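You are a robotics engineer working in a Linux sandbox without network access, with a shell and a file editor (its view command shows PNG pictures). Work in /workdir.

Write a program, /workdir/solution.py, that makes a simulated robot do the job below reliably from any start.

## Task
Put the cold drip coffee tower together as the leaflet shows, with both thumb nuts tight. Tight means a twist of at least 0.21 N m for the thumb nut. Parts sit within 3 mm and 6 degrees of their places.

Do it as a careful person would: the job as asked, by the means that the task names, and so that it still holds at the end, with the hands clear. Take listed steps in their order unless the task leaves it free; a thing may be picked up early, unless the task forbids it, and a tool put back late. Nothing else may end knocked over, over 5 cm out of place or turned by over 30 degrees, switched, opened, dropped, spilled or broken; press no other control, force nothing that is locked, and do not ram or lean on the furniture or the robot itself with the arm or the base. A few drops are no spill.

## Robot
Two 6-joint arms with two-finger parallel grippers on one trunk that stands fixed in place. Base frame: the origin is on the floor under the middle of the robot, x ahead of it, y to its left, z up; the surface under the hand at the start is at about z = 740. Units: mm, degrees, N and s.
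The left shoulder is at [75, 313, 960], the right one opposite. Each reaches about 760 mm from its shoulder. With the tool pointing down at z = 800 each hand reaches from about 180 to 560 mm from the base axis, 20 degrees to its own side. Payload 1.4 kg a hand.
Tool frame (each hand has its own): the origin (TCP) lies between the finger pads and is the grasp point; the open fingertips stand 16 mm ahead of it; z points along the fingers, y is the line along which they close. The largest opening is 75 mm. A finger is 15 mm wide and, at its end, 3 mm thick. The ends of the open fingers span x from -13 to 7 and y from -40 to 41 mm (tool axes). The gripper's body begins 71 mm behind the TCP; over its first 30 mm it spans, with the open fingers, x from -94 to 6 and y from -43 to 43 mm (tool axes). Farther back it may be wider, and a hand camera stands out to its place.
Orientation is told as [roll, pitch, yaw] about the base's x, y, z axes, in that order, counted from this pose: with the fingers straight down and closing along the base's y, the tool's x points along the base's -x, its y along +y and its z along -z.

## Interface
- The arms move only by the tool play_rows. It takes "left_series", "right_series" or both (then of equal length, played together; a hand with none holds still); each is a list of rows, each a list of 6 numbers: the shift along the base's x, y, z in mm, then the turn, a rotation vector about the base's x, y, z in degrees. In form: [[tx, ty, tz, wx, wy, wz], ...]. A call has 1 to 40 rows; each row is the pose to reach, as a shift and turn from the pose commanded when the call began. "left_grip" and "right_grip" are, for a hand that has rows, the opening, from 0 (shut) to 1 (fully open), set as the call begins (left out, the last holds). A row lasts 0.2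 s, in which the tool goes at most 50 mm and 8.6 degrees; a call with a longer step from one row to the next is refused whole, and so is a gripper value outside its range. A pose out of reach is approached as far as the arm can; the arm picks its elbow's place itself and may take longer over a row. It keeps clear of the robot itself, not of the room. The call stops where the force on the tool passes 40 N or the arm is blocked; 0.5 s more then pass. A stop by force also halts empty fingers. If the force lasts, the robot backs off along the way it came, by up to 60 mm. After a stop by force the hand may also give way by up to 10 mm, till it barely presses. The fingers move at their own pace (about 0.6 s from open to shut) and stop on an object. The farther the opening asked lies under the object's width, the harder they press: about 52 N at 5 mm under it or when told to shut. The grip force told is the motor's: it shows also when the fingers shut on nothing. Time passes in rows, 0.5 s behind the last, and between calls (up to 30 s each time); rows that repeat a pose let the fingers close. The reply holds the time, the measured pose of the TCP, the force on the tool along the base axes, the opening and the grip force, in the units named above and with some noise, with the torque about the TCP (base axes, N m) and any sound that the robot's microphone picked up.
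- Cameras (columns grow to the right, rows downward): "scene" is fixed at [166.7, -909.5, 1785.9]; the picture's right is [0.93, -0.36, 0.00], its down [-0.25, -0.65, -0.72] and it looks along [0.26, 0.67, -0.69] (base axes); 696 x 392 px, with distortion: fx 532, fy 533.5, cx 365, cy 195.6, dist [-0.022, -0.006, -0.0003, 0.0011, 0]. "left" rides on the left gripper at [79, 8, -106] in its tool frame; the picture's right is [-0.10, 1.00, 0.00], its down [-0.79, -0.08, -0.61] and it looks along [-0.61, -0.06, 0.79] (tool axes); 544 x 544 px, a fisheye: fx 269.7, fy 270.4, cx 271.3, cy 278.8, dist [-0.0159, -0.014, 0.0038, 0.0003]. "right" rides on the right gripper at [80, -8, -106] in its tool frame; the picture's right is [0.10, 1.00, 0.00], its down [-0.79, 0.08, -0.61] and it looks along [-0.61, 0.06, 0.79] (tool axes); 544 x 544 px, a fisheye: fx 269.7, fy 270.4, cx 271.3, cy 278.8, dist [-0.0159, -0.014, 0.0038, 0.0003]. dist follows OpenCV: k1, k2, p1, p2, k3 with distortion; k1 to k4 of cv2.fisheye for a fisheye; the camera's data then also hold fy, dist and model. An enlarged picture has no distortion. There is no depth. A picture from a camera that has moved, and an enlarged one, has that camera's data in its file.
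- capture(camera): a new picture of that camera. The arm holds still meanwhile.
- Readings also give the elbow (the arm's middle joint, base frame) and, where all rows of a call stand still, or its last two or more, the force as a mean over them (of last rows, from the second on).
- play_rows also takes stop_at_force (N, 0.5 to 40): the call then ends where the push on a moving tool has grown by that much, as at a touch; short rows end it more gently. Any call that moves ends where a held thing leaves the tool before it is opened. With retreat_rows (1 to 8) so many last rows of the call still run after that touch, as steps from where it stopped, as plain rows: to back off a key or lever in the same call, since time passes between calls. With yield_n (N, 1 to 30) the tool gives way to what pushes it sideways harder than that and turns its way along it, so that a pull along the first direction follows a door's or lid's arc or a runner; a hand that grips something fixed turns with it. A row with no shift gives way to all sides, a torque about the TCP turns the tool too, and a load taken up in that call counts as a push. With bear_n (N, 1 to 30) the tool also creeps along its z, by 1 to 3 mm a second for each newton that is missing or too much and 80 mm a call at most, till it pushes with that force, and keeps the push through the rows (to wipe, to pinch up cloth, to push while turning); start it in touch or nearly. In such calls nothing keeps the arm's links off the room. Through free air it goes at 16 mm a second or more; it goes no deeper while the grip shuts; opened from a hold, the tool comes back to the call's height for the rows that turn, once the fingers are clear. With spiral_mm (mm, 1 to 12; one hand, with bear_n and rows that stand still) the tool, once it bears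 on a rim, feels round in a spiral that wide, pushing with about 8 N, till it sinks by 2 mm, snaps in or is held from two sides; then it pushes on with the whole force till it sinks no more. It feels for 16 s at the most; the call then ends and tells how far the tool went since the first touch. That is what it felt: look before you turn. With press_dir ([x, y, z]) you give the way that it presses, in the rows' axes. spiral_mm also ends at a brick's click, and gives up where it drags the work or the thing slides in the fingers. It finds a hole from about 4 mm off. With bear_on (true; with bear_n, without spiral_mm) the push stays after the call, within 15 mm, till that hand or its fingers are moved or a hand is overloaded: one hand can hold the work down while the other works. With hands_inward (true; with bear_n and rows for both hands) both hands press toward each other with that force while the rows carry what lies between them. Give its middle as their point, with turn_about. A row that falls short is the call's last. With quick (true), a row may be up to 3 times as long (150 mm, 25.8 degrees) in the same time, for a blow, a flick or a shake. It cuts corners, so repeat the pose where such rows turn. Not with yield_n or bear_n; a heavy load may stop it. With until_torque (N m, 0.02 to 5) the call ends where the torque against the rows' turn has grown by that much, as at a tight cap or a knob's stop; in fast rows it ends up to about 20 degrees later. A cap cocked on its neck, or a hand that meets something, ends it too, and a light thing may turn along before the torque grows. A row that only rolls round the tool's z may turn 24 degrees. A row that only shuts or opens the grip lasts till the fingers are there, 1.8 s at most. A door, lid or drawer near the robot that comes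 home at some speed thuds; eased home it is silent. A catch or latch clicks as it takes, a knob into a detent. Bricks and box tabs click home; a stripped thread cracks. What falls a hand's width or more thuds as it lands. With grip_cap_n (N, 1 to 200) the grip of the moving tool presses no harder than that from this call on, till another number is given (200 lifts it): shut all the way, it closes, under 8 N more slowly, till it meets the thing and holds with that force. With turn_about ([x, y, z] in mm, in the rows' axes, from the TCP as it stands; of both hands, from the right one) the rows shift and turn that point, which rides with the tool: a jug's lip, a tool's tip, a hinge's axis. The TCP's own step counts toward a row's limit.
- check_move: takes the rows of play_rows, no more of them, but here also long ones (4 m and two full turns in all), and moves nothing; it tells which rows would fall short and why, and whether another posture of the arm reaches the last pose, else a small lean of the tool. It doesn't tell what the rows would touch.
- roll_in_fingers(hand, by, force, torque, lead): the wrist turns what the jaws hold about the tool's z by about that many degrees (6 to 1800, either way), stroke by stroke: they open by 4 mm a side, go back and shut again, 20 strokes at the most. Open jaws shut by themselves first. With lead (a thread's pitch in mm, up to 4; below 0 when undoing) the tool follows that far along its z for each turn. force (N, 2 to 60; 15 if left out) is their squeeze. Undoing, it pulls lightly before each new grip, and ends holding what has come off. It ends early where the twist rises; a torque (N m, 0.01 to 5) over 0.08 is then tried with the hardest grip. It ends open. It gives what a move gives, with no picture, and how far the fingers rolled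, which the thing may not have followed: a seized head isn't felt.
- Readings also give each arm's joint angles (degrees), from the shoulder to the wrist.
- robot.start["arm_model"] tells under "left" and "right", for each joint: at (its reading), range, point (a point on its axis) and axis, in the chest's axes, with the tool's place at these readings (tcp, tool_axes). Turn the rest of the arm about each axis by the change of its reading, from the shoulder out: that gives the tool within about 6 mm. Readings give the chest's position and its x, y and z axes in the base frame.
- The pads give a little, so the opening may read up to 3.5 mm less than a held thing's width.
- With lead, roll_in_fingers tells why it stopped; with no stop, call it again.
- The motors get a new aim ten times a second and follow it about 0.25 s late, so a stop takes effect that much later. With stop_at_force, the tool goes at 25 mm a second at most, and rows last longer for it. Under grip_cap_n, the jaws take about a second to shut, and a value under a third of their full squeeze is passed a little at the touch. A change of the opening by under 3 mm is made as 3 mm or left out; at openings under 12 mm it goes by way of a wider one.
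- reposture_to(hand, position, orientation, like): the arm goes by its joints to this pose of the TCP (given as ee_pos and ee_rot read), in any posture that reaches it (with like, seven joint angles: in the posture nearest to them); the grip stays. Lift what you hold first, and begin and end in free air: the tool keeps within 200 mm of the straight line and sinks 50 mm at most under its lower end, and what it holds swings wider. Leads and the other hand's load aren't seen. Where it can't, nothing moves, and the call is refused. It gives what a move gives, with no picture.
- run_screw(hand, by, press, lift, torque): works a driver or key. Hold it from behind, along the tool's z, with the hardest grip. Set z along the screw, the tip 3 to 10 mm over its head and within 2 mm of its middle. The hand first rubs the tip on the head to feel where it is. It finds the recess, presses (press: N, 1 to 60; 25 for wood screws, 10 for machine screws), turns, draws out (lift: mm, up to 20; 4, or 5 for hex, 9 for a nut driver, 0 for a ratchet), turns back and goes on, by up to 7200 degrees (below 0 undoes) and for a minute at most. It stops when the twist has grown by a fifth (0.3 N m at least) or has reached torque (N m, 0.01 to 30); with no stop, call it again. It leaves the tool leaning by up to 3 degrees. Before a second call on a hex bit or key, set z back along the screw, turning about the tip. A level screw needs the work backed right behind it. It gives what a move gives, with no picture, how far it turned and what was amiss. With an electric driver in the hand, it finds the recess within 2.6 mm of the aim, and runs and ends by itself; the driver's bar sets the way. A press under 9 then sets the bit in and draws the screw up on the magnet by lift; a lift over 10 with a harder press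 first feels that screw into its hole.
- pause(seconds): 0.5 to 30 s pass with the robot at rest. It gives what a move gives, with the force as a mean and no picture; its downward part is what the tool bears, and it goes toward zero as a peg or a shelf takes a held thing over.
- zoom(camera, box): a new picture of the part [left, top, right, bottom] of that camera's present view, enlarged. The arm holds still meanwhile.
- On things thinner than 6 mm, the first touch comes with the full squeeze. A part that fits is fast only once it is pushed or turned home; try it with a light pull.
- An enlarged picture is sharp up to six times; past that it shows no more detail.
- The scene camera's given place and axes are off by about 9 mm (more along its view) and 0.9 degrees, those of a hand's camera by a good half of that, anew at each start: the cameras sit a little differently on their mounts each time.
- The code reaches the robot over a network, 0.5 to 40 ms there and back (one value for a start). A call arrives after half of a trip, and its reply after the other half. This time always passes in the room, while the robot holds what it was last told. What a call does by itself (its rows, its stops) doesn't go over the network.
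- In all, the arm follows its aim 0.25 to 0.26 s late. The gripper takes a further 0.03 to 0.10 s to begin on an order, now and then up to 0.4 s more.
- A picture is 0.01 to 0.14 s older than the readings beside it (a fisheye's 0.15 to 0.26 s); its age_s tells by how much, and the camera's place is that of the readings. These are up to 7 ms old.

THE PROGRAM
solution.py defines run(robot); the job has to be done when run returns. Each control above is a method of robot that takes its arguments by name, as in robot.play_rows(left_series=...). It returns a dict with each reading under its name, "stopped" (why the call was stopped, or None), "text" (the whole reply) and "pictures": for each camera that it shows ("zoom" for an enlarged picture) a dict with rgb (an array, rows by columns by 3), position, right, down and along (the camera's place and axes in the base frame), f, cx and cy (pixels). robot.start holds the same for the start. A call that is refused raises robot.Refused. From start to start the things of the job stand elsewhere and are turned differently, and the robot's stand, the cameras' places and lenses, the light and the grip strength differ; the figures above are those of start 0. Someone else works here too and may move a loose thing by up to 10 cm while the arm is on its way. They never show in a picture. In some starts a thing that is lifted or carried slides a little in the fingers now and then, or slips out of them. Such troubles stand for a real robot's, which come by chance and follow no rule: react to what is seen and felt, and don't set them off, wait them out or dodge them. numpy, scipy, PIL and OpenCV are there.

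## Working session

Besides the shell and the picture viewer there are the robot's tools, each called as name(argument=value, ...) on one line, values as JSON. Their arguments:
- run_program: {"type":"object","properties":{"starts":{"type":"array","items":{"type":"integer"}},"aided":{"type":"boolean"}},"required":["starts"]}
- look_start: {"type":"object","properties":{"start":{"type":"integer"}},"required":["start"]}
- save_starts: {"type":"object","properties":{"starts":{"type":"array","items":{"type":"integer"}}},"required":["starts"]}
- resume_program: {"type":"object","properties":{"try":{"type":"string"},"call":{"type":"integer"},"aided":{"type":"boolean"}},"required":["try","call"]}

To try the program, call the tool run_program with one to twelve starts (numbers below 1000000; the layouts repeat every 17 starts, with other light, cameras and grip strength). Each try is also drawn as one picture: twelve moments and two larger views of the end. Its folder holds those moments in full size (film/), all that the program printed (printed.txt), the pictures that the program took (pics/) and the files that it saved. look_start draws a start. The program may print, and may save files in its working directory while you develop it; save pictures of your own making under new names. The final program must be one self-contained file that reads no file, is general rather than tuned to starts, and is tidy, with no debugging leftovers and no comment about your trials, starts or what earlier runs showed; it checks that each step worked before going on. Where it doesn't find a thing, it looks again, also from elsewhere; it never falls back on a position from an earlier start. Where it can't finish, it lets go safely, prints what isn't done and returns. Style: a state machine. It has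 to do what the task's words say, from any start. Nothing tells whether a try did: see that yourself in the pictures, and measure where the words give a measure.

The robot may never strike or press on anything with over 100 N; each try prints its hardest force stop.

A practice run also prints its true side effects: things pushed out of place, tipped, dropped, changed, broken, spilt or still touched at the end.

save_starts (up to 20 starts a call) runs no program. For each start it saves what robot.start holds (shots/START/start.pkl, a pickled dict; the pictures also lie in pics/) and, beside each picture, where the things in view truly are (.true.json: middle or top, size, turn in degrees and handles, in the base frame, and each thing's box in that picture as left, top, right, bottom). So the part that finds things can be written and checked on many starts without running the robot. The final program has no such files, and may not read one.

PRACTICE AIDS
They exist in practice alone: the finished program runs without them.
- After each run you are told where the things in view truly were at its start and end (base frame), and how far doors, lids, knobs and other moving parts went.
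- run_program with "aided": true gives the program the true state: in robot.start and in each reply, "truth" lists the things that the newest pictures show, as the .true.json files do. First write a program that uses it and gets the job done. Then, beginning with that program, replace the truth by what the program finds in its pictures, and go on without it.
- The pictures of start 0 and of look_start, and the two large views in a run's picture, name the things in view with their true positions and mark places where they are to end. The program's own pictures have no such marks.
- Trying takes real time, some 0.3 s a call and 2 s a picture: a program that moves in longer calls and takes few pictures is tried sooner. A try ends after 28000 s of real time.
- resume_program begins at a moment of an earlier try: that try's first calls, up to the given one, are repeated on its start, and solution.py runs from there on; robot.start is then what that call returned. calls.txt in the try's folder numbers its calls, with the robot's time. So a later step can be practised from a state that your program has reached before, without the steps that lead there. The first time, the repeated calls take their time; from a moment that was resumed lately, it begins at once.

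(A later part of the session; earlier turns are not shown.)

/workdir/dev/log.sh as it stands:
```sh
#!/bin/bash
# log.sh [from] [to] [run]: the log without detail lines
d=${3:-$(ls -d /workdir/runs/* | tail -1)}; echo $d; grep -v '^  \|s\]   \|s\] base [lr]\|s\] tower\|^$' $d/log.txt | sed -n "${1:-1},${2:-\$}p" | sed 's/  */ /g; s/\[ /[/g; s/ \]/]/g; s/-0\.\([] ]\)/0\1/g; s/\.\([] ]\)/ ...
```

```bash
cd /workdir; cat src/40_arm.py src/75_base.py src/80_nuts.py
```

```text
# ----------------------------------------------------------------------------------------------
# The arms. Their joints are: yaw, shoulder, elbow, wrist pitch, wrist lean and roll.
# ----------------------------------------------------------------------------------------------

SHOULDER_OUT, UPPER_ARM, FOREARM, ELBOW_BEND, WRIST_LINK = 20.0, 264.0, 252.25, 13.755, 74.0
WRIST_TO_TOOL = np.array([44.0, 0.0, 166.33])
JOINT_LOW = np.array([-140, -80, ELBOW_BEND + 10, -86, -84, -114])
JOINT_HIGH = np.array([140, 112, 168, 87, 84, 114])
MOST_LAG = 60.0

# What may be wrong in an arm's readings, and by about how much.
OFFSET, PLAY, SAG, STAND, MOUNT = (slice(0, 6), slice(6, 12), slice(12, 15), slice(15, 18),
                                   slice(18, 24))
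ERROR_SPREAD = np.array([1.2, 1.2, 1.5, 3, 1.5, 2] + [0.04] * 6 + [0.4] * 3 + [7, 7, 3]
                        + [4, 4, 4, 0.6, 0.6, 0.6])
USUAL_ERRORS = np.eye(len(ERROR_SPREAD))[PLAY.start] * -0.13


class Setback(Exception):
    """Something has not gone as planned, and the job has to take stock."""


def hinge(angle, axis):
    """Rotation matrices about the x, y or z axis (0, 1, 2)."""
    result = np.zeros(np.shape(angle) + (3, 3))
    i, j = (axis + 1) % 3, (axis + 2) % 3
    cos, sin = np.cos(np.radians(angle)), np.sin(np.radians(angle))
    result[..., axis, axis], result[..., i, i], result[..., j, j] = 1, cos, cos
    result[..., i, j], result[..., j, i] = -sin, sin
    return result


def links(joints, stand):
    """Shoulder, elbow, forearm's end and wrist, and the axes of the last link."""
    yaw, shoulder, elbow, pitch = np.moveaxis(joints[..., :4], -1, 0)
    plane = hinge(yaw, 2)
    points = [stand + SHOULDER_OUT * plane[..., 0]]
    for length, angle in ((UPPER_ARM, shoulder), (FOREARM, shoulder + elbow - ELBOW_BEND),
                          (WRIST_LINK, shoulder + elbow + pitch)):
        axes = plane @ hinge(angle, 1)
        points.append(points[-1] + length * axes[..., 2])
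    return points, axes


def tool_pose(joints, stand):
    points, axes = links(joints, stand)
    axes = axes @ hinge(joints[..., 4], 0) @ hinge(joints[..., 5], 2)
    return pose(axes, points[-1] + axes @ WRIST_TO_TOOL)


def joints_for(tool, stand):
    """The joints that give a pose. Out of reach, the elbow is straight and past its limit."""
    wrist = apply(tool, -WRIST_TO_TOOL) - stand
    yaw = heading(wrist)
    axes = hinge(-yaw, 2) @ tool[..., :3, :3]
    slope = np.arctan2(axes[..., 0, 2], axes[..., 2, 2]) % (2 * np.pi)
    out = np.hypot(wrist[..., 0], wrist[..., 1]) - SHOULDER_OUT - WRIST_LINK * np.sin(slope)
    up = wrist[..., 2] - WRIST_LINK * np.cos(slope)
    cos = np.clip((out ** 2 + up ** 2 - UPPER_ARM ** 2 - FOREARM ** 2) / (2 * UPPER_ARM * FOREARM),
                  -1, 1)
    bend = np.arccos(cos)
    shoulder = np.arctan2(out, up) - np.arctan2(FOREARM * np.sin(bend), UPPER_ARM + FOREARM * cos)
    bend = bend + np.radians(ELBOW_BEND)
    lean = -np.arcsin(np.clip(axes[..., 1, 2], -1, 1))
    roll = np.arctan2(axes[..., 1, 0], axes[..., 1, 1])
    return np.degrees(np.stack([np.radians(yaw), shoulder, bend, slope - shoulder - bend, lean,
                                roll], -1))


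def joint_room(joints):
    return np.minimum(joints - JOINT_LOW, JOINT_HIGH - joints).min(-1)


def facing(course, pitch, lean=0.0):
    """The hand's axes: from fingers down, pitched forward, leant aside and turned to a course."""
    return hinge(course, 2) @ hinge(-pitch, 1) @ hinge(lean, 0) @ np.diag([-1.0, 1.0, -1.0])


class Arm:
    """One arm. Poses are where the tool truly is; the readings are corrected by self.errors."""

    def __init__(self, robot, name):
        self.robot, self.name, self.side = robot, name, 1 if name == "left" else -1
        self.stand = np.array([60.0, 300.0 * self.side, 960.0])
        self.errors = USUAL_ERRORS.copy()
        self.joints, self.slack = None, np.zeros(6)
        self.held, self.twin, self.squeezing = None, None, False
        self.claims = []  # poses that the hand is about to pass, for the other arm to keep clear of
        self.read(robot.start)
        self.aim = self.reading
        self.mount = inverse(self.reading) @ Picture(robot.start["pictures"][name]).told

    def note(self, reading):
        """Keeps a reading of the tool's pose, and which way each joint took up its play last."""
        joints = joints_for(reading, self.stand)
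        if self.joints is not None:
            self.slack = np.clip(self.slack + (joints - self.joints) / 0.15, -1, 1)
        self.reading, self.joints = reading, joints

    def read(self, reply):
        roll, pitch, yaw = reply[self.name + "_ee_rot"]
        self.note(pose(facing(yaw, -pitch, roll), reply[self.name + "_ee_pos"]))
        self.opening = reply[self.name + "_opening"]
        self.force, self.moment = (np.array(reply[self.name + key]) for key in ("_force", "_moment"))
        self.stopped = reply.get("stopped") or f"{self.name} hand out of reach" in reply["text"]
        return reply

    def joint_errors(self, joints, slack, errors):
        points, _ = links(joints, np.zeros(3))
        levers = np.stack([norm((points[3] - p)[..., :2]) for p in points[:3]], -1)
        sag = errors[..., SAG] * (levers / [300, 250, 74] - 1)
        return errors[..., OFFSET] + errors[..., PLAY] * slack + sag @ np.eye(6)[1:4]

    def true_pose(self, joints, slack=0.0, errors=None):
        errors = self.errors if errors is None else errors
        return tool_pose(joints + self.joint_errors(joints, slack, errors),
                         self.stand + errors[..., STAND])

    def true_mount(self, errors=None):
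        return nudged(self.mount, (self.errors if errors is None else errors)[..., MOUNT])

    def solve(self, tool, slack=0.0):
        """The joint readings at which the tool truly has this pose."""
        joints = joints_for(tool, self.stand + self.errors[STAND])
        return joints - self.joint_errors(joints, slack, self.errors)

    @property
    def tool(self):
        return self.true_pose(self.joints, self.slack)

    @property
    def lag(self):
        """How far the command lies beyond the tool: the soft joints' answer to a load or a touch."""
        return difference(self.aim, self.reading)

    @property
    def has_hold(self):
        return -7 < self.opening - self.held.grip.width < 6

    def play(self, aims, opening=None, **options):
        """Commands these poses, one a row. Tells whether the call ran to its end.

        A stop is a setback unless the options ask for one.
        """
        if opening is not None:
            options[self.name + "_grip"] = float(np.clip(opening / FULL_OPENING, 0, 1))
            self.squeezing = opening == 0
        for done in range(0, len(aims), 40):
            rows = difference(aims[done:done + 40], self.aim).round(3)
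            self.read(self.robot.play_rows(**{self.name + "_series": rows.tolist()}, **options))
            self.aim = self.reading if self.stopped else nudged(self.aim, rows[-1])
            if self.held and not self.has_hold:
                raise Setback(f"the {self.held.shape.name} has slipped out of the fingers")
            if self.stopped and "until_torque" in options:
                return False
            if self.stopped:
                raise Setback(f"the {self.name} hand was stopped")
            if norm(self.lag[:3]) > MOST_LAG:
                raise Setback(f"the {self.name} hand is held back")
        return True

    def may_play(self, aims):
        rows = difference(aims[::len(aims) // 41 + 1], self.aim).round(3).tolist()
        return "fall short" not in self.robot.check_move(**{self.name + "_series": rows})["text"]

    def follow(self, path, pace=1.0, lag=None, **options):
        return self.play(self.aims_along(path, pace, lag), **options)

    def aims_along(self, path, pace=1.0, lag=None):
        """The rows for a dense run of joint readings, keeping the lag or changing it to lag."""
        path = np.vstack([self.joints, path])
        poses = tool_pose(path, self.stand)
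        lags = np.hstack([np.tile(self.lag[:3], (len(path), 1)),
                          poses[:, :3, :3] @ (self.lag[3:] @ self.reading[:3, :3])])
        if lag is not None:
            lags += np.linspace(0, 1, len(path))[:, None] * (lag - lags)
        poses = nudged(poses, lags)
        steps = difference(poses[1:], poses[:-1])
        cost = np.max([norm(steps[:, :3]) / 42, norm(steps[:, 3:]) / 7.5,
                       np.abs(np.diff(path, axis=0)).max(1) / 9], 0)
        done = np.r_[0, np.cumsum(cost + 1e-6)] / pace
        count = int(done[-1] + 3) if done[-1] > 0.5 else 1
        speed = np.minimum(np.minimum(np.arange(count) + 1, count - np.arange(count)), 3)
        times = np.r_[np.cumsum(speed), speed.sum()] * done[-1] / speed.sum()
        at = np.interp(times, done, np.arange(len(path)))
        before = np.minimum(at.astype(int), len(path) - 2)
        return nudged(poses[before], steps[before] * (at - before)[:, None])

    def line(self, goal, start=None):
        """The joint readings along a straight way."""
        start = self.tool if start is None else start
        step = difference(goal, start)
        count = int(max(norm(step[:3]) / 8, norm(step[3:]) / 3)) + 1
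        poses = blend(start, goal, np.arange(1, count + 1) / count)
        moved = self.solve(poses) - self.solve(start)
        return self.solve(poses, np.clip(self.slack + moved / 0.15, -1, 1))

    def slide(self, goal, pace=0.5, **options):
        return self.follow(self.line(goal), pace, **options)

    def settle(self, goal, tolerance=0.8, tries=4):
        """Makes up for what the soft joints leave of a move; height counts less."""
        for _ in range(tries):
            miss = difference(goal, self.tool)
            if norm(miss * [1, 1, 0.3, 1, 1, 1]) < tolerance:
                break
            self.slide(goal)

    def grip(self, opening, **options):
        self.play(np.array([self.aim] * 2), opening, **options)


class Calibration:
    """Learns the arms' errors from sightings of the tower's base and of the own fingers."""

    def __init__(self, arms):
        self.arms, self.sightings, self.stations, self.ties = arms, [], [], []

    def new_station(self, base, tie):
        """The base may have come to stand somewhere else, about tie mm from its last station."""
        station = np.r_[base[:2, 3], heading(base[:3, 0])]
        if self.stations:
            station[2] = self.stations[-1][2] + wrapped(station[2] - self.stations[-1][2])
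        self.stations.append(station)
        self.ties.append(tie * np.array([1, 1, 0.6]))

    def base(self):
        return self.on_table(self.stations[-1])

    @staticmethod
    def on_table(station):
        return pose(hinge(station[..., 2], 2), station * [1, 1, 0] + UP * TABLE)

    def add(self, view, shape, fit):
        floor = ([0.4, 0.4, 0.6], 0.15) if shape is BASE else ([0.15, 0.15, 0.7], [3, 3, 1])
        axes = np.kron(np.eye(2), view.camera[:3, :3])
        noise = axes.T @ scatter(fit, within(*floor, view.camera[:3, :3])) @ axes
        self.sightings.append((view.arm, view.joints, view.slack, shape.middle,
                               len(self.stations) - 1 if shape is BASE else None,
                               view.to_camera @ fit.pose, np.linalg.inv(np.linalg.cholesky(noise))))
        self.solve()
        view.locate()

    def solve(self):
        size, count = len(ERROR_SPREAD), len(self.stations)
        state = np.concatenate([arm.errors for arm in self.arms] + self.stations)
        usual = np.concatenate([USUAL_ERRORS] * 2 + self.stations[:1] + [np.zeros(3)] * (count - 1))
        spread = np.concatenate([ERROR_SPREAD] * 2 + self.ties)
        changes = np.eye(len(state))
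        changes[2 * size:, 2 * size:] -= np.eye(3 * count, k=-3)
        for round_ in range(5 if len(self.sightings) < 10 else 3):
            miss = (changes @ state - usual) / spread
            weight = np.where(np.arange(len(state)) < 2 * size, 1, 1 / (1 + miss ** 2 / 4))
            effect = changes.T / spread
            firmness, pull = weight * effect @ effect.T, -(weight * effect) @ miss
            for arm, joints, slack, middle, station, seen, whiten in self.sightings:
                own = np.r_[self.arms.index(arm) * size + np.arange(size),
                            [] if station is None else 2 * size + 3 * station + np.arange(3)].astype(int)
                trials = state[own] + 0.01 * np.eye(len(own) + 1, len(own), -1)
                expected = inverse(arm.true_mount(trials))
                if station is not None:
                    expected = (expected @ inverse(arm.true_pose(joints, slack, trials))
                                @ self.on_table(trials[:, size:]))
                miss = difference(expected, seen, middle) @ whiten.T
                effect = (miss[1:] - miss[0]) / 0.01
                weight = 1 / (1 + miss[0] @ miss[0] / 25) if round_ else 1.0
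                firmness[np.ix_(own, own)] += weight * effect @ effect.T
                pull[own] -= weight * effect @ miss[0]
            state = state + np.linalg.solve(firmness, pull)
        for i, arm in enumerate(self.arms):
            arm.errors = state[i * size:][:size]
        self.stations = list(state[2 * size:].reshape(-1, 3))
# ----------------------------------------------------------------------------------------------
# Sliding the base to where both arms can work on the top of the tower.
# ----------------------------------------------------------------------------------------------

WORK_PLACE = np.array([320.0, 0.0, 90.0])
WORK_LEEWAY = np.array([18.0, 22.0, 9.0])
TRAIL = 132.0
PULL_HEIGHT, PULL_OPENING = 85.0, 36.0


def off_work_place(stations):
    """How far the base is from the work place; up to 1 is near enough."""
    off = stations - WORK_PLACE
    off[..., 2] = wrapped(off[..., 2], 180)
    return norm(off / WORK_LEEWAY)


def dragged(stations, rod, ends, count=12):
    """Where the base passes while one of its rods is pulled straight to the given places.

    A point near the other rod trails behind. Also tells how much of the way is a push.
    """
    way = hinge(stations[..., 2], 2)[..., :2, 0] * rod
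    start = stations[..., :2] + ROD_X * way
    step, passed, pushed = (ends - start) / count, [], 0.0
    for i in range(1, count + 1):
        pushed = pushed + np.maximum(-dot(step, way), 0)
        way = unit(way * TRAIL + step)
        passed.append(np.concatenate([start + i * step - ROD_X * way,
                                      heading(way * rod)[..., None]], -1))
    return np.stack(passed, -2), pushed


class BaseMover:
    def __init__(self, room, hands):
        self.room, self.hands = room, hands

    def lane(self):
        """Points around all that the base covers now, on its way and at the work place."""
        corners = grid([-1, 1], [-1, 1], [0])
        return np.vstack([apply(self.room.base.pose, corners * [110, 65, 0]),
                          apply(Calibration.on_table(WORK_PLACE), corners * [140, 95, 0])])

    def in_the_way(self):
        """The loose things on the bare table in the base's lane."""
        room, hull = self.room, ConvexHull(self.lane()[:, :2]).equations
        return [thing for thing in room.standing([room.base])
                if not thing.fitted and thing.shape is not PEG
                and room.floor(thing.middle[None], -10)[0] == TABLE
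                and (apply(thing.pose, thing.shape.skin)[:, :2] @ hull[:, :2].T + hull[:, 2]).max(1).min() < 0]

    def pulls(self, base):
        """Pulls, as a rod and the stations passed, in the order of how well a second one ends."""
        room = self.room
        free = room.free_table([thing for thing in room.things if thing is base or thing.fitted]).reshape(len(MAP_X), len(MAP_Y))
        rim = np.array([p for p in grid(spaced(-100, 100, 25), spaced(-55, 55, 28), [0])
                        if abs(p[0]) == 100 or abs(p[1]) == 55])

        def cost(passed, pushed):
            cells = (apply(Calibration.on_table(passed[..., 1::2, :]), rim)[..., :2]
                     - [MAP_X[0], MAP_Y[0]]) / MAP_STEP
            i, j = np.moveaxis(np.clip(cells, 0, np.array(free.shape) - 1).astype(int), -1, 0)
            return np.maximum(14 - free[i, j].min(-1), 0).sum(-1) / 25 + pushed / 60

        here = np.r_[base.pose[:2, 3], heading(base.pose[:3, 0])]
        firsts = grid(spaced(260, 420, 16), spaced(-150, 150, 17))
        seconds = np.vstack([grid([-16, 0, 16], [-30, -10, 10, 30]) + WORK_PLACE[:2] + [0, y]
                             for y in (-ROD_X, ROD_X)])
        found = []
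        for rod in (1, -1):
            passed, pushed = dragged(here, rod, firsts)
            then, pushed_then = dragged(passed[:, None, -1], -rod, seconds)
            rest = (cost(then, pushed_then) + off_work_place(then[..., -1, :])).min(1) + 0.7
            total = cost(passed, pushed) + np.minimum(rest, off_work_place(passed[:, -1]))
            found += [(value, rod, np.vstack([here, way])) for value, way in zip(total, passed)]
        return [pull[1:] for pull in sorted(found, key=lambda pull: pull[0])]

    def hand_way(self, arm, base, rod, stations):
        """The cost and the poses of a hand that leads the rod through these stations."""
        places, here = Calibration.on_table(stations), base.pose
        points = apply(places, [ROD_X * rod, 0, PULL_HEIGHT])
        course = heading(points - arm.stand)
        best = np.inf, None
        for at_start, at_end in grid(*[[0, -20, 20, -40, 40]] * 2):
            tools = pose(facing(course + np.linspace(at_start, at_end, len(course)), 70), points)
            tools = drawn_back(tools, 3)
            joints = arm.solve(np.vstack([drawn_back(tools[[0, -1]], 26), tools[::2]]))
            cost = strain(joints).max()
            for row, place in zip(joints, np.vstack([places[[0, -1]], places[::2]])):
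                if cost < best[0]:
                    self.room.move_tower(place)
                    gap = Space(self.room, arm, PULL_OPENING, alone=True).gaps(row[None])[0]
                    cost = max(cost, strain(joints).max() + 12 / min(gap, 10) if gap > 4 else np.inf)
            if cost < best[0]:
                best = cost, tools
        self.room.move_tower(here)
        return best

    def pull(self):
        """Makes one pull toward the work place."""
        base = self.room.base
        for rod, stations in self.pulls(base)[:40]:
            (cost, tools), arm = min(((self.hand_way(arm, base, rod, stations), arm)
                                      for arm in self.room.arms), key=lambda pair: pair[0][0])
            if tools is not None:
                break
        else:
            raise Setback("no way to slide the base")
        log('pull', arm.name, rod, cost, stations[0], stations[-1])
        hands, planned = self.hands, base.pose
        hands.park(arm.twin)
        hands.go(arm, drawn_back(tools[0], 30), PULL_OPENING)
        fit = hands.eyes.refit_near(View(arm), base, 8, 0.6)
        hands.eyes.lose_base()
        error = difference(fit.pose, planned, [ROD_X * rod, 0, PULL_HEIGHT])
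        log('near', fit.quality, fit.in_sight, error)
        if fit.quality < PLAIN_FIT - 0.05:
            raise Setback("the base is not where it was")
        take = shift(*error[:2], 0) @ tools[0]
        arm.settle(drawn_back(take, 26), 3)
        arm.slide(take, 0.3)
        arm.aim = arm.reading
        arm.grip(0, grip_cap_n=25)
        log('gripped', arm.opening, difference(arm.tool, take))
        if arm.opening < 3:
            raise Setback("the fingers have missed the rod")
        arm.follow(arm.solve(tools[1:]), 0.25)
        log('pulled', difference(arm.tool, tools[-1]), arm.force)
        arm.slide(nudged(arm.tool, difference(tools[-1], arm.tool) * [1, 1, 0, 0, 0, 0]), 0.2)
        log('pulled', difference(arm.tool, tools[-1]), arm.force, arm.opening)
        arm.slide(arm.tool, 0.3, lag=pushing(0))
        arm.grip(PULL_OPENING, grip_cap_n=200)
        self.room.move_tower(shift(*difference(arm.tool, tools[-1])[:2], 0)
                             @ Calibration.on_table(stations[-1]))
        log('expected', base.pose[:2, 3], heading(base.pose[:3, 0]))
        arm.slide(drawn_back(arm.tool, 26), 0.4)
        arm.slide(raised(arm.tool, 160), 0.7)
        hands.park(arm)
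# ----------------------------------------------------------------------------------------------
# Screwing on the thumb nuts. The hand leans so far that its wrist stands over the rod.
# ----------------------------------------------------------------------------------------------

NUT_PITCH, NUT_OPENING = 15.0, 44.0
TIGHT = 0.31  # N m to turn a nut up to, beyond what the wrist reads while it runs free


def about_rod(seat, angles):
    """The turns about the upright line through the seat."""
    return shift(seat) @ spin(angles) @ shift(-seat)


class NutTurner:
    def __init__(self, room, hands):
        self.room, self.hands = room, hands
        self.free_running, self.alarm = [], 0.1

    @staticmethod
    def stroke_from(arm, tool, seat):
        """The poses of the longest clockwise stroke that the joints allow, this one among them."""
        tools = about_rod(seat, np.arange(180, -180, -3)) @ tool
        joints = arm.solve(np.stack([tools, raised(tools, 25)]))
        good = (joint_room(joints) > 5).all(0) & (np.abs(joints[0, :, 5]) < 100)
        middle = np.where(good, np.abs(joints[0, :, 5]), np.inf).argmin()
        tools, good = (np.roll(a, len(good) // 2 - middle, 0) for a in (tools, good))
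        runs = np.cumsum(~good)
        return tools[good & (runs == runs[len(good) // 2])]

    def start(self, arm, place):
        """Sets the held nut on the rod and turns it in. Tells whether it withstands a light pull."""
        hands, carry = self.hands, arm.lag
        self.free_running, self.alarm, hands.eyes.pushed = [0.05], 0.1, 1.0
        for height in (11, 8, 5, 2):
            arm.slide(hands.tool_for(arm, raised(place, height)), 0.2,
                      lag=np.r_[arm.lag[:2], carry[2], arm.lag[3:]])
            log('  nut down', height, hands.height_over(arm, place), arm.lag - carry, arm.force)
        tools = self.stroke_from(arm, hands.tool_for(arm, raised(place, 2)), place[:3, 3])
        tools = tools[norm(difference(tools, arm.tool)).argmin():]
        for part in np.array_split(tools, min(4, len(tools))):
            arm.follow(arm.solve(part), 0.4, lag=carry)
            log('first', len(tools) * 3, hands.height_over(arm, place), arm.lag - carry, arm.force, arm.moment * 100)
            if abs(arm.lag[5] - carry[5]) > 4:
                break
        before = arm.tool
        arm.slide(before, 0.2, lag=carry + pushing(-12))
        risen = difference(arm.tool, before)[2]
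        log('pulled', risen, arm.force)
        if risen < 4:
            arm.slide(before, 0.2, lag=pushing(0))
            hands.forget_held(arm)
            arm.grip(NUT_OPENING)
        return risen < 4

    def stroke(self, arm, seat):
        """The poses of a stroke with the fingers around the nut."""
        return self.stroke_from(arm, drawn_back(pose(facing(0, NUT_PITCH), seat + UP * 11.5), 10), seat)

    def grip_anew(self, arm, tools, at, force):
        """Turns the open hand to a pose of the stroke and shuts it there."""
        now = norm(difference(tools, arm.tool)).argmin()
        arm.follow(arm.solve(tools[np.linspace(now, at, abs(now - at) + 1).astype(int)]), lag=pushing(0))
        arm.settle(tools[at], 1.2, 2)
        arm.aim = arm.reading
        arm.grip(0, grip_cap_n=force)
        log('  gripped', arm.opening, difference(arm.tool, tools[at]), arm.moment * 100)
        if abs(arm.opening - 27) > 4:
            raise Setback("the fingers have missed the thumb nut")

    @staticmethod
    def let_go(arm):
        arm.slide(arm.tool, 0.3, lag=pushing(0))
        arm.grip(NUT_OPENING)

    def run_down(self, arm, seat):
        """Gives the nut one stroke. Tells whether it ran free to the end."""
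        tools = self.stroke(arm, seat)
        self.grip_anew(arm, tools, 0, 14)
        free = arm.follow(arm.solve(tools), 0.6, until_torque=self.alarm)
        log('stroke', free, 3 * norm(difference(tools, arm.tool)).argmin(), arm.lag, arm.moment * 100)
        if free:
            self.free_running.append(arm.moment[2])
        self.let_go(arm)
        return free

    def tighten(self, arm, seat):
        """Turns the nut on in small steps. Tells whether it has become tight."""
        tools, twists = self.stroke(arm, seat), []
        self.grip_anew(arm, tools, max(len(tools) // 2 - 8, 0), 200)
        while len(twists) < 45 and not (len(twists) > 2 and np.mean(twists[-3:]) > TIGHT):
            arm.play(np.array([nudged(arm.aim, [0, 0, 0, 0, 0, -1.2], [0, 0, 10])] * 2))
            twists.append(arm.moment[2] - np.median(self.free_running))
        log('tightened', np.median(self.free_running), (np.array(twists) * 100).round().astype(int), arm.lag)
        self.let_go(arm)
        self.hands.eyes.pushed = 3.0
        return np.mean(twists[-3:]) > TIGHT - 0.05
```

run_program(starts=[1])

```text
start 1: the program ran to its end; ended at 368 s after 456 calls; force stops 0; side effects: drip shelf2 is still touched; drip shelf2 does not stay where it was left; picture: runs/032_start1/film.png
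truly, at the start (base frame, mm): dripper base middle [477.0, 40.0, 853.0], turned -44.0 degrees; pillar sleeve middle [470.0, 350.0, 791.0], turned -90.0 degrees; pillar sleeve middle [449.0, -272.0, 791.0], turned -94.0 degrees; dripper shelf middle [707.0, 300.0, 754.0], turned 84.0 degrees; pillar sleeve middle [470.0, 280.0, 791.0], turned -90.0 degrees; pillar sleeve middle [454.0, -202.0, 791.0], turned -94.0 degrees; dripper shelf middle [574.0, 310.0, 754.0], turned -113.0 degrees; small carafe middle [518.0, -188.0, 781.0], turned -162.0 degrees; filter cup middle [667.0, -235.0, 776.0], turned 94.0 degrees; coffee sieve middle [620.0, -321.0, 772.0], turned 103.0 degrees; dripper tank middle [627.0, -136.0, 789.0], turned 4.0 degrees; knobbed lid middle [537.0, -309.0, 763.0], turned 101.0 degrees; thumb nut middle [425.0, 281.0, 750.0], turned -115.0 degrees; thumb nut middle [432.0, -138.0, 756.0], turned -94.0 degrees; dripper frame board middle [570.0, 280.0, 753.0], turned -90.0 degrees; tea towel middle [152.0, -800.0, 880.0], its own corners [[-63.0, -642.0, 880.0], [-66.0, -942.0, 881.0], [357.0, -951.0, 880.0], [359.0, -651.0, 880.0]], 100% lying open
truly, at the end (base frame, mm): dripper base middle [323.0, 4.0, 853.0], turned -92.0 degrees; pillar sleeve middle [470.0, 350.0, 791.0], turned -90.0 degrees; pillar sleeve middle [449.0, -272.0, 791.0], turned -94.0 degrees; dripper shelf middle [707.0, 300.0, 754.0], turned 84.0 degrees; pillar sleeve middle [325.0, 76.0, 805.0], turned 165.0 degrees; pillar sleeve middle [321.0, -67.0, 805.0], turned 4.0 degrees; dripper shelf middle [322.0, 4.0, 977.0], turned -92.0 degrees; small carafe middle [324.0, 5.0, 795.0], turned -171.0 degrees; filter cup middle [667.0, -235.0, 776.0], turned 94.0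 degrees; coffee sieve middle [620.0, -321.0, 772.0], turned 103.0 degrees; dripper tank middle [627.0, -136.0, 789.0], turned 4.0 degrees; knobbed lid middle [537.0, -309.0, 763.0], turned 101.0 degrees; thumb nut middle [425.0, 281.0, 750.0], turned -115.0 degrees; thumb nut middle [321.0, -274.0, 748.0], turned -169.0 degrees; dripper cup board middle [554.0, -210.0, 753.0], turned -94.0 degrees; dripper frame board middle [570.0, 280.0, 753.0], turned -90.0 degrees
```

```bash
cd /workdir; cat runs/032_start1/printed.txt | tail -20; dev/log.sh | grep -v "line up\|held\|support\|take\|gripped" | tail -90
```

```text
/workdir/runs/032_start1
[0 0s] -- SURVEY
[9 5s] fingers left 0.88 [-0.1 -1 -4.7 -0.1 0.5 -0.5]
[9 5s] search base left 0.68
[47 15s] search base left 0.63
[55 19s] fingers right 0.87 [6.6 0 0.8 0.1 -0.1 0.1]
[55 19s] search base right 0.74
[92 29s] search base right 0.77
[95 29s] found carafe 0.55 [522.1 -182.8 784] 0.11 -142.18
[95 29s] found tank 0.63 [632.1 -129.2 793.3] 0.13 58.29
[95 29s] found shelf 0.82 [573.7 315.2 756.2] 0.3 123.16
[95 29s] found shelf 0.8 [706.9 306.4 755] 12.16 1.36
[95 29s] found sleeve 0.78 [470.8 284.2 792.3] 0.24 122.13
[95 29s] found sleeve 0.75 [470.4 353.8 791.8] 0.8 132.72
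[95 29s] found sleeve 0.75 [455.6 -266.9 792.2] 0.23 168.85
[95 29s] found sleeve 0.71 [460.3 -197.1 792.2] 0.26 158.1
[95 29s] found lid 0.76 [543 -303 764.9] 0.1 152.7
[95 29s] found thumb nut 0.6 [437.7 -133.7 758.5] 1.39 -177.4
[95 29s] found thumb nut 0.57 [426.2 284.4 752.2] 16.44 172.1
[95 29s] found sieve 0.75 [625 -314.2 770.5] 0.17 -6.83
[95 29s] found filter cup 0.64 [672 -227.2 780.8] 0.24 48.95
[95 29s] -- CHOOSE
[95 29s] -- TAKE
[95 29s] move thumb nut 15.65 [437.7 -133.7 758.5] 1.39 to [328 -270 740] 0.0 True
[104 71s] -- SET_DOWN
[114 82s] set down [1.8 0.4 -2.5] [-1.6 0.1 -2.4 0 0.5 0]
[117 86s] -- CHOOSE
[117 86s] -- SLIDE_BASE
[117 86s] pull right 1 2.23 [481.4 45.4 136.8] [354.8 114.7 150.7]
[123 89s] near 0.73 0.81 [2.2 3.5 0.1 0.7 -0.2 -0.1]
[127 98s] pulled [23 -8.5 1 0.3 -0.9 -4.9] [3.5 -2.2 0.2]
[128 100s] pulled [0.5 -0.1 1.2 0 -1 -5] [4.4 -2.5 0] 7.8
[130 103s] expected [356.1 114.1] 150.65
[135 112s] -- FIND_BASE
[138 114s] search base left 0.65
[146 120s] search base right 0.71
[151 123s] -- CHOOSE
[151 123s] -- SLIDE_BASE
[151 123s] pull right -1 3.3 [347.3 96 140.4] [322.2 5.3 91.4]
[157 127s] near 0.72 0.72 [1.7 4 1.4 0.2 -0.2 0.4]
[161 136s] pulled [3.3 1.7 -1.8 -0.2 -0.1 -0.3] [1.2 2.9 0.1]
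[162 137s] pulled [0.9 0 -1.5 -0.3 0 -0.3] [1.1 2 -0.1] 7.8
[164 140s] expected [323.2 5.3] 91.41
[169 149s] -- FIND_BASE
[172 151s] search base left 0.62
[180 156s] search base right 0.67
[185 160s] -- CHOOSE
[185 160s] -- TAKE
[185 160s] move carafe 5.14 [522.1 -182.8 784] 0.11 to [325.4 8.1 762] 0.0 False
[194 171s] -- LINE_UP
[236 189s] -- INSERT
[242 198s] seated [0.1 -1.2 -0.5] [-0.5 0.3 -3.3 0 -0.1 0] [-0.7 -1 2.3]
[244 201s] -- CHECK
[254 201s] over [0.7, 0.68] [0.93, 0.73] [-0.8 0.2 1.4 0 -0.1] [0.9 3.7 0.5 -0.3 0.1]
[254 201s] check carafe 0.7 [0.3 -0.8 -0.2] 0.07
[254 201s] -- CHOOSE
[254 201s] -- TAKE
[254 201s] move sleeve 7.07 [460.3 -197.1 792.2] 0.26 to [323.8 -62.8 762] 0.0 False
[264 220s] -- LINE_UP
[301 234s] -- INSERT
[315 258s] seated [2.5 2 -1.1] [1.2 -1.4 -2.8 -0.1 0 -0.2] [1.4 0.3 1.5]
[317 261s] -- CHECK
[327 261s] over [0.8, 0.73] [0.93, 0.87] [0.3 1.2 -0.3 1.6 -0.2] [0.3 0.5 1.7 -0.4 -0.1]
[327 261s] check sleeve 0.8 [0.7 -0.2 0.4] 0.19
[327 261s] -- CHOOSE
[327 261s] -- TAKE
[327 261s] move sleeve 7.45 [470.8 284.2 792.3] 0.24 to [328.8 80.2 762] 0.0 False
[336 276s] -- LINE_UP
[390 298s] -- INSERT
[404 323s] seated [-1.2 0.2 -0.8] [0.2 -0.3 -3.1 0.2 0.3 0.6] [-0.4 -0.4 2]
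[406 326s] -- CHECK
[416 326s] over [0.87, 0.85] [0.93, 0.91] [0.6 -1.6 0.1 -2.5 -0.4] [1.1 -0.6 -0.2 -0.2 0.5]
[416 326s] check sleeve 0.87 [-1.1 -0.6 1.2] 0.24
[416 326s] -- CHOOSE
[416 326s] -- TAKE
[416 326s] move shelf 5.03 [573.7 315.2 756.2] 0.3 to [329.6 9 848] 0.0 False
[424 344s] -- LINE_UP
[456 367s] Traceback (most recent call last):
cv2.error: OpenCV(4.12.0) /io/opencv/modules/imgproc/src/imgwarp.cpp:1713: error: (-215:Assertion failed) dst.cols < SHRT_MAX && dst.rows < SHRT_MAX && src.cols < SHRT_MA
```

View /workdir/runs/032_start1/film.png

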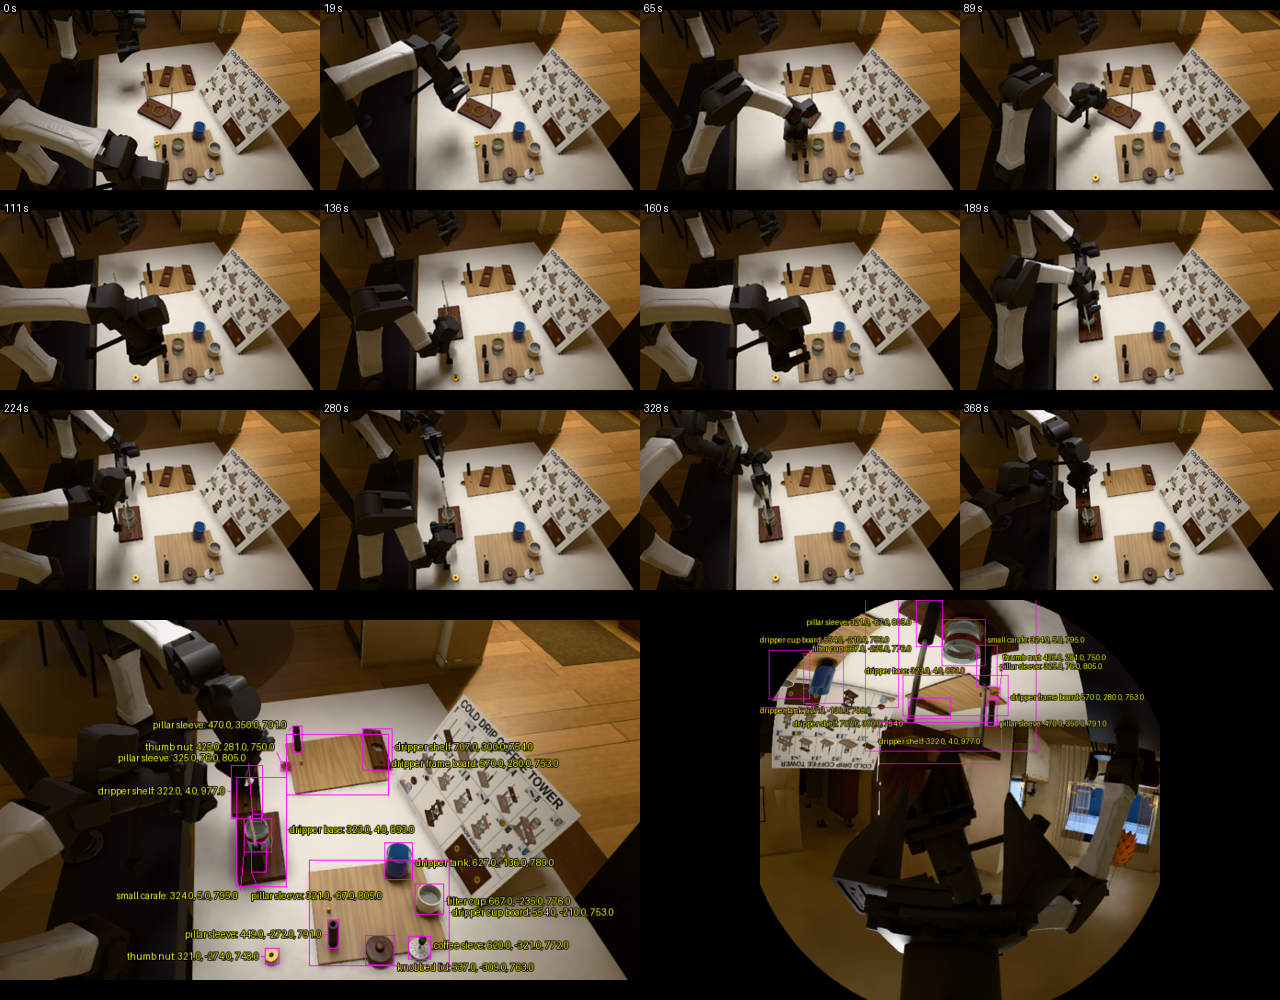

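```bash
cd /workdir; tail -42 runs/032_start1/log.txt | cut -c1-200; cat src/30_camera.py
```

```text
[449 367s] tower right 0.74 0.76 [ 0.   0.   0.4  0.1  0.2 -0.1]
[449 367s] base right 0.74 0.76 [328.8   8.7  88.7] [ 0.2 -0.1  0.2  0.1  0.2 -0. ]
[453 367s] tower left 0.67 0.71 [ 0.3  0.4 -0.9 -0.2  0.1 -0.1]
[453 367s] base left 0.67 0.71 [328.6   8.9  88.7] [ 0.2  0.5 -0.5 -0.2  0.  -0.1]
[456 367s] Traceback (most recent call last):
  File "solution.py", line 2738, in run
    try: _run(_Recorder(robot))
         ~~~~^^^^^^^^^^^^^^^^^^
  File "solution.py", line 2695, in run
    job.run()
    ~~~~~~~^^
  File "solution.py", line 2371, in run
    self.state = getattr(self, self.state.name.lower())()
                 ~~~~~~~~~~~~~~~~~~~~~~~~~~~~~~~~~~~~~~^^
  File "solution.py", line 2561, in line_up
    self.place = hands.line_up(arm, self.watchers, self.support, self.offset, self.step.entry + 6)
                 ~~~~~~~~~~~~~^^^^^^^^^^^^^^^^^^^^^^^^^^^^^^^^^^^^^^^^^^^^^^^^^^^^^^^^^^^^^^^^^^^^
  File "solution.py", line 1990, in line_up
    if not eyes.measure_held(views, round_ > 0):
           ~~~~~~~~~~~~~~~~~^^^^^^^^^^^^^^^^^^^
  File "solution.py", line 1794, in measure_held
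    tried.append(self.fit_held(view, views[0], slide, swing))
                 ~~~~~~~~~~~~~^^^^^^^^^^^^^^^^^^^^^^^^^^^^^^
  File "solution.py", line 1783, in fit_held
    return self.refit(view, thing, holder.tool @ centred(thing), known,
           ~~~~~~~~~~^^^^^^^^^^^^^^^^^^^^^^^^^^^^^^^^^^^^^^^^^^^^^^^^^^
                      steps @ np.kron(np.eye(2), axes.T), inverse(thing.in_hand)[:3, 3])
                      ^^^^^^^^^^^^^^^^^^^^^^^^^^^^^^^^^^^^^^^^^^^^^^^^^^^^^^^^^^^^^^^^^^
  File "solution.py", line 1743, in refit
    places, support = view.match(shape, expected, steps, 1.0, about)
                      ~~~~~~~~~~^^^^^^^^^^^^^^^^^^^^^^^^^^^^^^^^^^^^
  File "solution.py", line 565, in match
    return places, self.support(outline, self.to_camera @ places @ inverse(place), blur)
                   ~~~~~~~~~~~~^^^^^^^^^^^^^^^^^^^^^^^^^^^^^^^^^^^^^^^^^^^^^^^^^^^^^^^^^
  File "solution.py", line 557, in support
    return np.einsum("...ij,...ij", sample(self.whole.slopes(blur), pixels + offsets), doubled)
                                    ~~~~~~^^^^^^^^^^^^^^^^^^^^^^^^^^^^^^^^^^^^^^^^^^^
  File "solution.py", line 414, in sample
    values = cv2.remap(image, flat, None, cv2.INTER_LINEAR, borderMode=cv2.BORDER_REPLICATE)
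cv2.error: OpenCV(4.12.0) /io/opencv/modules/imgproc/src/imgwarp.cpp:1713: error: (-215:Assertion failed) dst.cols < SHRT_MAX && dst.rows < SHRT_MAX && src.cols < SHRT_MAX && src.rows < SHRT_MAX in fu


# ----------------------------------------------------------------------------------------------
# Cameras, and fitting shapes to the edges in their pictures.
# ----------------------------------------------------------------------------------------------

Fit = namedtuple("Fit", "pose quality in_sight firmness")


def sample(image, pixels):
    """The image's values at an array of pixels."""
    flat = pixels.reshape(len(pixels), -1, 2).astype(np.float32)
    values = cv2.remap(image, flat, None, cv2.INTER_LINEAR, borderMode=cv2.BORDER_REPLICATE)
    return values.reshape(pixels.shape[:-1] + (-1,))


class Picture:
    """One picture and its lens. Points are given in the camera's axes."""

    def __init__(self, data):
        self.rgb = np.asarray(data["rgb"])
        self.size = np.array(self.rgb.shape[1::-1])
        self.focal = np.array([data["f"], data.get("fy", data["f"])])
        self.centre = np.array([data["cx"], data["cy"]]) - 0.5
        self.fisheye, self.distortion = data.get("model") == "fisheye", data.get("dist")
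        u, _, v = np.linalg.svd(np.stack([data["right"], data["down"], data["along"]], 1))
        self.told = pose(u @ v, data["position"])
        self.cache = {}

    def project(self, points):
        k = self.distortion
        if self.fisheye:
            off = np.hypot(points[..., 0], points[..., 1]) + 1e-9
            angle = np.arctan2(off, points[..., 2])
            square = np.minimum(angle * angle, 1.7)
            bent = angle * (1 + square * (k[0] + square * (k[1] + square * (k[2] + square * k[3]))))
            flat = points[..., :2] * (bent / off)[..., None]
        else:
            flat = points[..., :2] / np.maximum(points[..., 2:], 1e-3)
        return flat * self.focal + self.centre

    def shows(self, pixels, margin=2):
        inside = (pixels >= margin) & (pixels <= self.size - 1 - margin)
        inside = inside[..., 0] & inside[..., 1]
        if self.fisheye:
            inside &= norm(pixels - self.centre) < 1.04 * self.focal[0] - margin
        return inside

    def blurred(self, blur):
        if blur not in self.cache:
            self.cache[blur] = cv2.GaussianBlur(self.rgb.astype(np.float32), (0, 0), blur)
        return self.cache[blur]

    def slopes(self, blur):
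        """The way across the edge at each pixel, as a vector of twice its angle, less shading."""
        if ("slopes", blur) not in self.cache:
            level = np.log(self.blurred(0.8 * blur) + 25)
            x, y = (cv2.Sobel(level, cv2.CV_32F, *order) / 8 for order in ((1, 0), (0, 1)))
            doubled = np.stack([(x * x - y * y).sum(2), (2 * x * y).sum(2)], -1)
            strength = (np.sqrt(norm(doubled)) * blur)[..., None]
            strength[~self.shows(np.indices(self.size).T)] = 0
            field = unit(doubled * 1e8) * strength / (strength + 0.025)
            self.cache["slopes", blur] = field - 0.8 * cv2.GaussianBlur(field, (0, 0), 2 * blur)
        return self.cache["slopes", blur]

    def edges_near(self, points, along, outward, reach):
        """For each point, its three strongest edges within reach: how far out, and how strong."""
        pixels = self.project(points)
        tangent = unit(self.project(points + along * 0.1) - pixels)
        normal = tangent[:, ::-1] * [-1, 1]
        scale = dot(self.project(points + outward * 0.1) - pixels, normal) * 10
        span = max(reach * np.median(np.abs(scale)), 2.5)
        step = max(1.0, span / 14)
        offsets = np.arange(-int(span / step) - 3, int(span / step) + 4) * step
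        line = pixels[:, None] + normal[:, None] * offsets[:, None]
        image = self.blurred(0.7 if step < 1.5 else 1.5 if step < 3 else 3.0)
        profile = sum(sample(image, line + tangent[:, None] * aside * step)
                      for aside in (-1.5, 0, 1.5)) / 3
        change = norm(profile[:, 2:] - profile[:, :-2])
        before, here, after = change[:, :-2], change[:, 1:-1], change[:, 2:]
        peak = (here >= before) & (here > after) & self.shows(line[:, 2:-2])
        strength = peak * here / (profile[:, 2:-2].mean(2) + 30)
        finer = (0.5 * (before - after) / np.minimum(before - 2 * here + after, -1e-6))
        places = (offsets[2:-2] + step * finer.clip(-0.5, 0.5)) / scale[:, None]
        best = np.argsort(-strength, 1)[:, :3]
        return (np.take_along_axis(places, best, 1), np.take_along_axis(strength, best, 1),
                1 / np.abs(scale))


class View:
    """What a hand's camera shows from one place: the whole picture and enlarged parts of it."""

    def __init__(self, arm):
        self.arm = arm
        self.whole = Picture(arm.robot.capture(camera=arm.name)["pictures"][arm.name])
        self.pictures = [self.whole]
        arm.note(self.whole.told @ inverse(arm.mount))
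        self.joints, self.slack, self.opening = arm.joints, arm.slack, arm.opening
        self.in_front, self.other_hand = [], (arm.twin.tool, arm.twin.opening)
        self.locate()

    def locate(self, correction=np.eye(4)):
        """Works out where the hand and the camera were, by what is known of the arm now."""
        self.tool = correction @ self.arm.true_pose(self.joints, self.slack)
        self.camera = self.tool @ self.arm.true_mount()
        self.eye, self.to_camera = self.camera[:3, 3], inverse(self.camera)

    def pixels(self, points):
        return self.whole.project(apply(self.to_camera, points))

    def enlarge(self, points, margin=4):
        """Takes an enlarged picture of the points, as far as they are in the field of view."""
        pixels = self.pixels(points)
        pixels = pixels[self.whole.shows(pixels)]
        if len(pixels):
            self.enlarge_box(*(pixels.min(0) - margin), *(pixels.max(0) + margin + 1))

    def enlarge_box(self, *box):
        box = np.clip(box, 0, np.tile(self.whole.size, 2)).astype(int).tolist()
        try:
            reply = self.arm.robot.zoom(camera=self.arm.name, box=box)
        except self.arm.robot.Refused:
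            return
        enlarged = self.pictures[:-1] + [Picture(reply["pictures"]["zoom"])]
        self.pictures = sorted(enlarged, key=lambda picture: -picture.focal[0]) + [self.whole]

    def open_to(self, points, things=None, grown=1.0):
        """Which points are in the picture and hidden neither by the hand nor by other things."""
        free = self.whole.shows(self.pixels(points))
        for hand in ((self.tool, self.opening), self.other_hand):
            free[free] = ~hand_hides(points[free], self.eye, *hand)
        sight = unit(points - self.eye)
        for shape, place in self.in_front if things is None else things:
            to_thing = apply(place, shape.middle) - self.eye
            near = np.flatnonzero(free & (norm(cross(sight, to_thing)) < shape.radius + 4))
            if len(near):
                own = inverse(place)
                free[near] = ~shape.hides(apply(own, points[near]), apply(own, self.eye), grown)
        return free

    def outline(self, shape, place):
        """The shape's edges in sight, in the base frame, and the share of them that this is."""
        points, along, outward, weight = shape.outline(apply(inverse(place), self.eye))
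        points, back = apply(place, points), place[:3, :3].T
        keep = np.ones(len(points), bool) if shape.name == "fingers" else self.open_to(points)
        return (Outline(points[keep], along[keep] @ back, outward[keep] @ back, weight[keep]),
                weight[keep].sum() / max(weight.sum(), 1e-6))

    def support(self, outline, motions, blur, offsets=0.0):
        """How well the whole picture's edges suit an outline, after each motion or offset."""
        some = np.linspace(0, len(outline.points) - 1, min(len(outline.points), 110)).astype(int)
        points, along, _, weight = (column[some] for column in outline)
        pixels = self.whole.project(apply(motions, points))
        x, y = unit(self.whole.project(apply(motions, points + along * 0.1)) - pixels).T
        doubled = np.stack([y * y - x * x, -2 * x * y]).T * weight[:, None] / weight.sum()
        return np.einsum("...ij,...ij", sample(self.whole.slopes(blur), pixels + offsets), doubled)

    def match(self, shape, place, steps, blur, about=None):
        """The poses that the steps lead to, and the support of each."""
        places = nudged(place, steps, shape.middle if about is None else about)
        outline, _ = self.outline(shape, place)
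        if len(outline.points) < 8:
            return places, np.zeros(len(places))
        return places, self.support(outline, self.to_camera @ places @ inverse(place), blur)

    def measure(self, outline, reach):
        """edges_near for each point of an outline, from the sharpest picture that shows it."""
        points = apply(self.to_camera, outline.points)
        along, outward = (v @ self.camera[:3, :3] for v in (outline.along, outline.outward))
        places, strength = np.zeros((2, len(points), 3))
        pixel, left = np.ones(len(points)), np.ones(len(points), bool)
        for picture in self.pictures:
            if not left.any():
                break
            i = np.flatnonzero(left & picture.shows(picture.project(points), 4))
            if len(i):
                left[i] = False
                places[i], strength[i], pixel[i] = picture.edges_near(points[i], along[i],
                                                                      outward[i], reach)
        return places, strength, pixel

    def fit(self, shape, place, reaches, expected=None, known=None):
        """Draws the shape onto the edges nearby, searching less far each round.

        expected and known, a matrix from within(), tell where it is thought to be beforehand.
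        """
        known = within(30, 30) if known is None else known
        for reach in reaches:
            outline, in_sight = self.outline(shape, place)
            if len(outline.points) < 12:
                return Fit(place, 0.0, in_sight, 0 * known)
            places, strength, pixel = self.measure(outline, reach)
            lever = outline.points - apply(place, shape.middle)
            effect = np.hstack([outline.outward, np.radians(cross(lever, outline.outward))])
            noise = np.hypot(0.35 * pixel, 0.12)[:, None]
            trust = strength / (strength + 0.12) * np.sqrt(
                strength / np.maximum(strength.max(1, keepdims=True), 1e-6))
            wanted = difference(place if expected is None else expected, place, shape.middle)
            step = np.zeros(6)
            for share in (0.6, 0.45, 0.3, 0.22, 0.15, 0.15):
                width = np.maximum(np.maximum(reach, 2.5 * pixel[:, None]) * share, 1.3 * noise)
                miss = places - (effect @ step)[:, None]
                pull = trust / (1 + (miss / width) ** 2 / 2) ** 2
                chosen = np.arange(len(miss)), pull.argmax(1)
                weight = pull[chosen] * outline.weight / noise[:, 0] ** 2
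                firmness = (effect.T * weight) @ effect
                step += np.linalg.solve(firmness + known + 0.01 * np.eye(6),
                                        effect.T @ (weight * miss[chosen]) + known @ (wanted - step))
            place = nudged(place, step, shape.middle)
        found = (strength / (strength + 0.06) * np.exp(-(miss / noise) ** 2 / 8)).max(1)
        return Fit(place, found @ outline.weight / outline.weight.sum(), in_sight, firmness)


def within(shifts, turns, axes=np.eye(3)):
    """The firmness of a pose that is known to so many mm and degrees along these axes."""
    spread = np.r_[np.broadcast_to(shifts, 3), np.broadcast_to(turns, 3)]
    axes = np.kron(np.eye(2), axes)
    return axes / spread ** 2 @ axes.T


def scatter(fit, floor):
    """The covariance of a fit, which is no firmer than floor."""
    return 4 * np.linalg.inv(fit.firmness + 1e-3 * np.eye(6)) + np.linalg.inv(floor)


def trust(shape, view, fit):
    """The firmness of a fit, which is surest across the line of sight."""
    sight, axis = apply(fit.pose, shape.middle) - view.eye, fit.pose[:3, 2]
    floor = within([0.15, 0.15, 0.015 * norm(sight)], [0.5, 0.5, 0.2], turn_onto(UP, unit(sight)))
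    if shape.round:
        aside = unit(cross(axis, sight))
        floor[3:, 3:] = within(1, [2, 0.3, 1], np.stack([aside, cross(axis, aside), axis], 1))[3:, 3:]
        fit = fit._replace(firmness=fit.firmness + np.outer(*[np.r_[0, 0, 0, axis]] * 2))
    return np.linalg.inv(scatter(fit, floor))


def fused(shape, views, fits):
    """One pose from the fits in several views."""
    best = max(fits, key=lambda fit: fit.quality)
    firmness, pull = 1e-6 * np.eye(6), np.zeros(6)
    for view, fit in zip(views, fits):
        weight = trust(shape, view, fit) * (fit.quality / max(best.quality, 0.01)) ** 6
        firmness += weight
        pull += weight @ difference(nearest_turn(shape, fit.pose, best.pose), best.pose, shape.middle)
    return best._replace(pose=nudged(best.pose, np.linalg.solve(firmness, pull), shape.middle))
```

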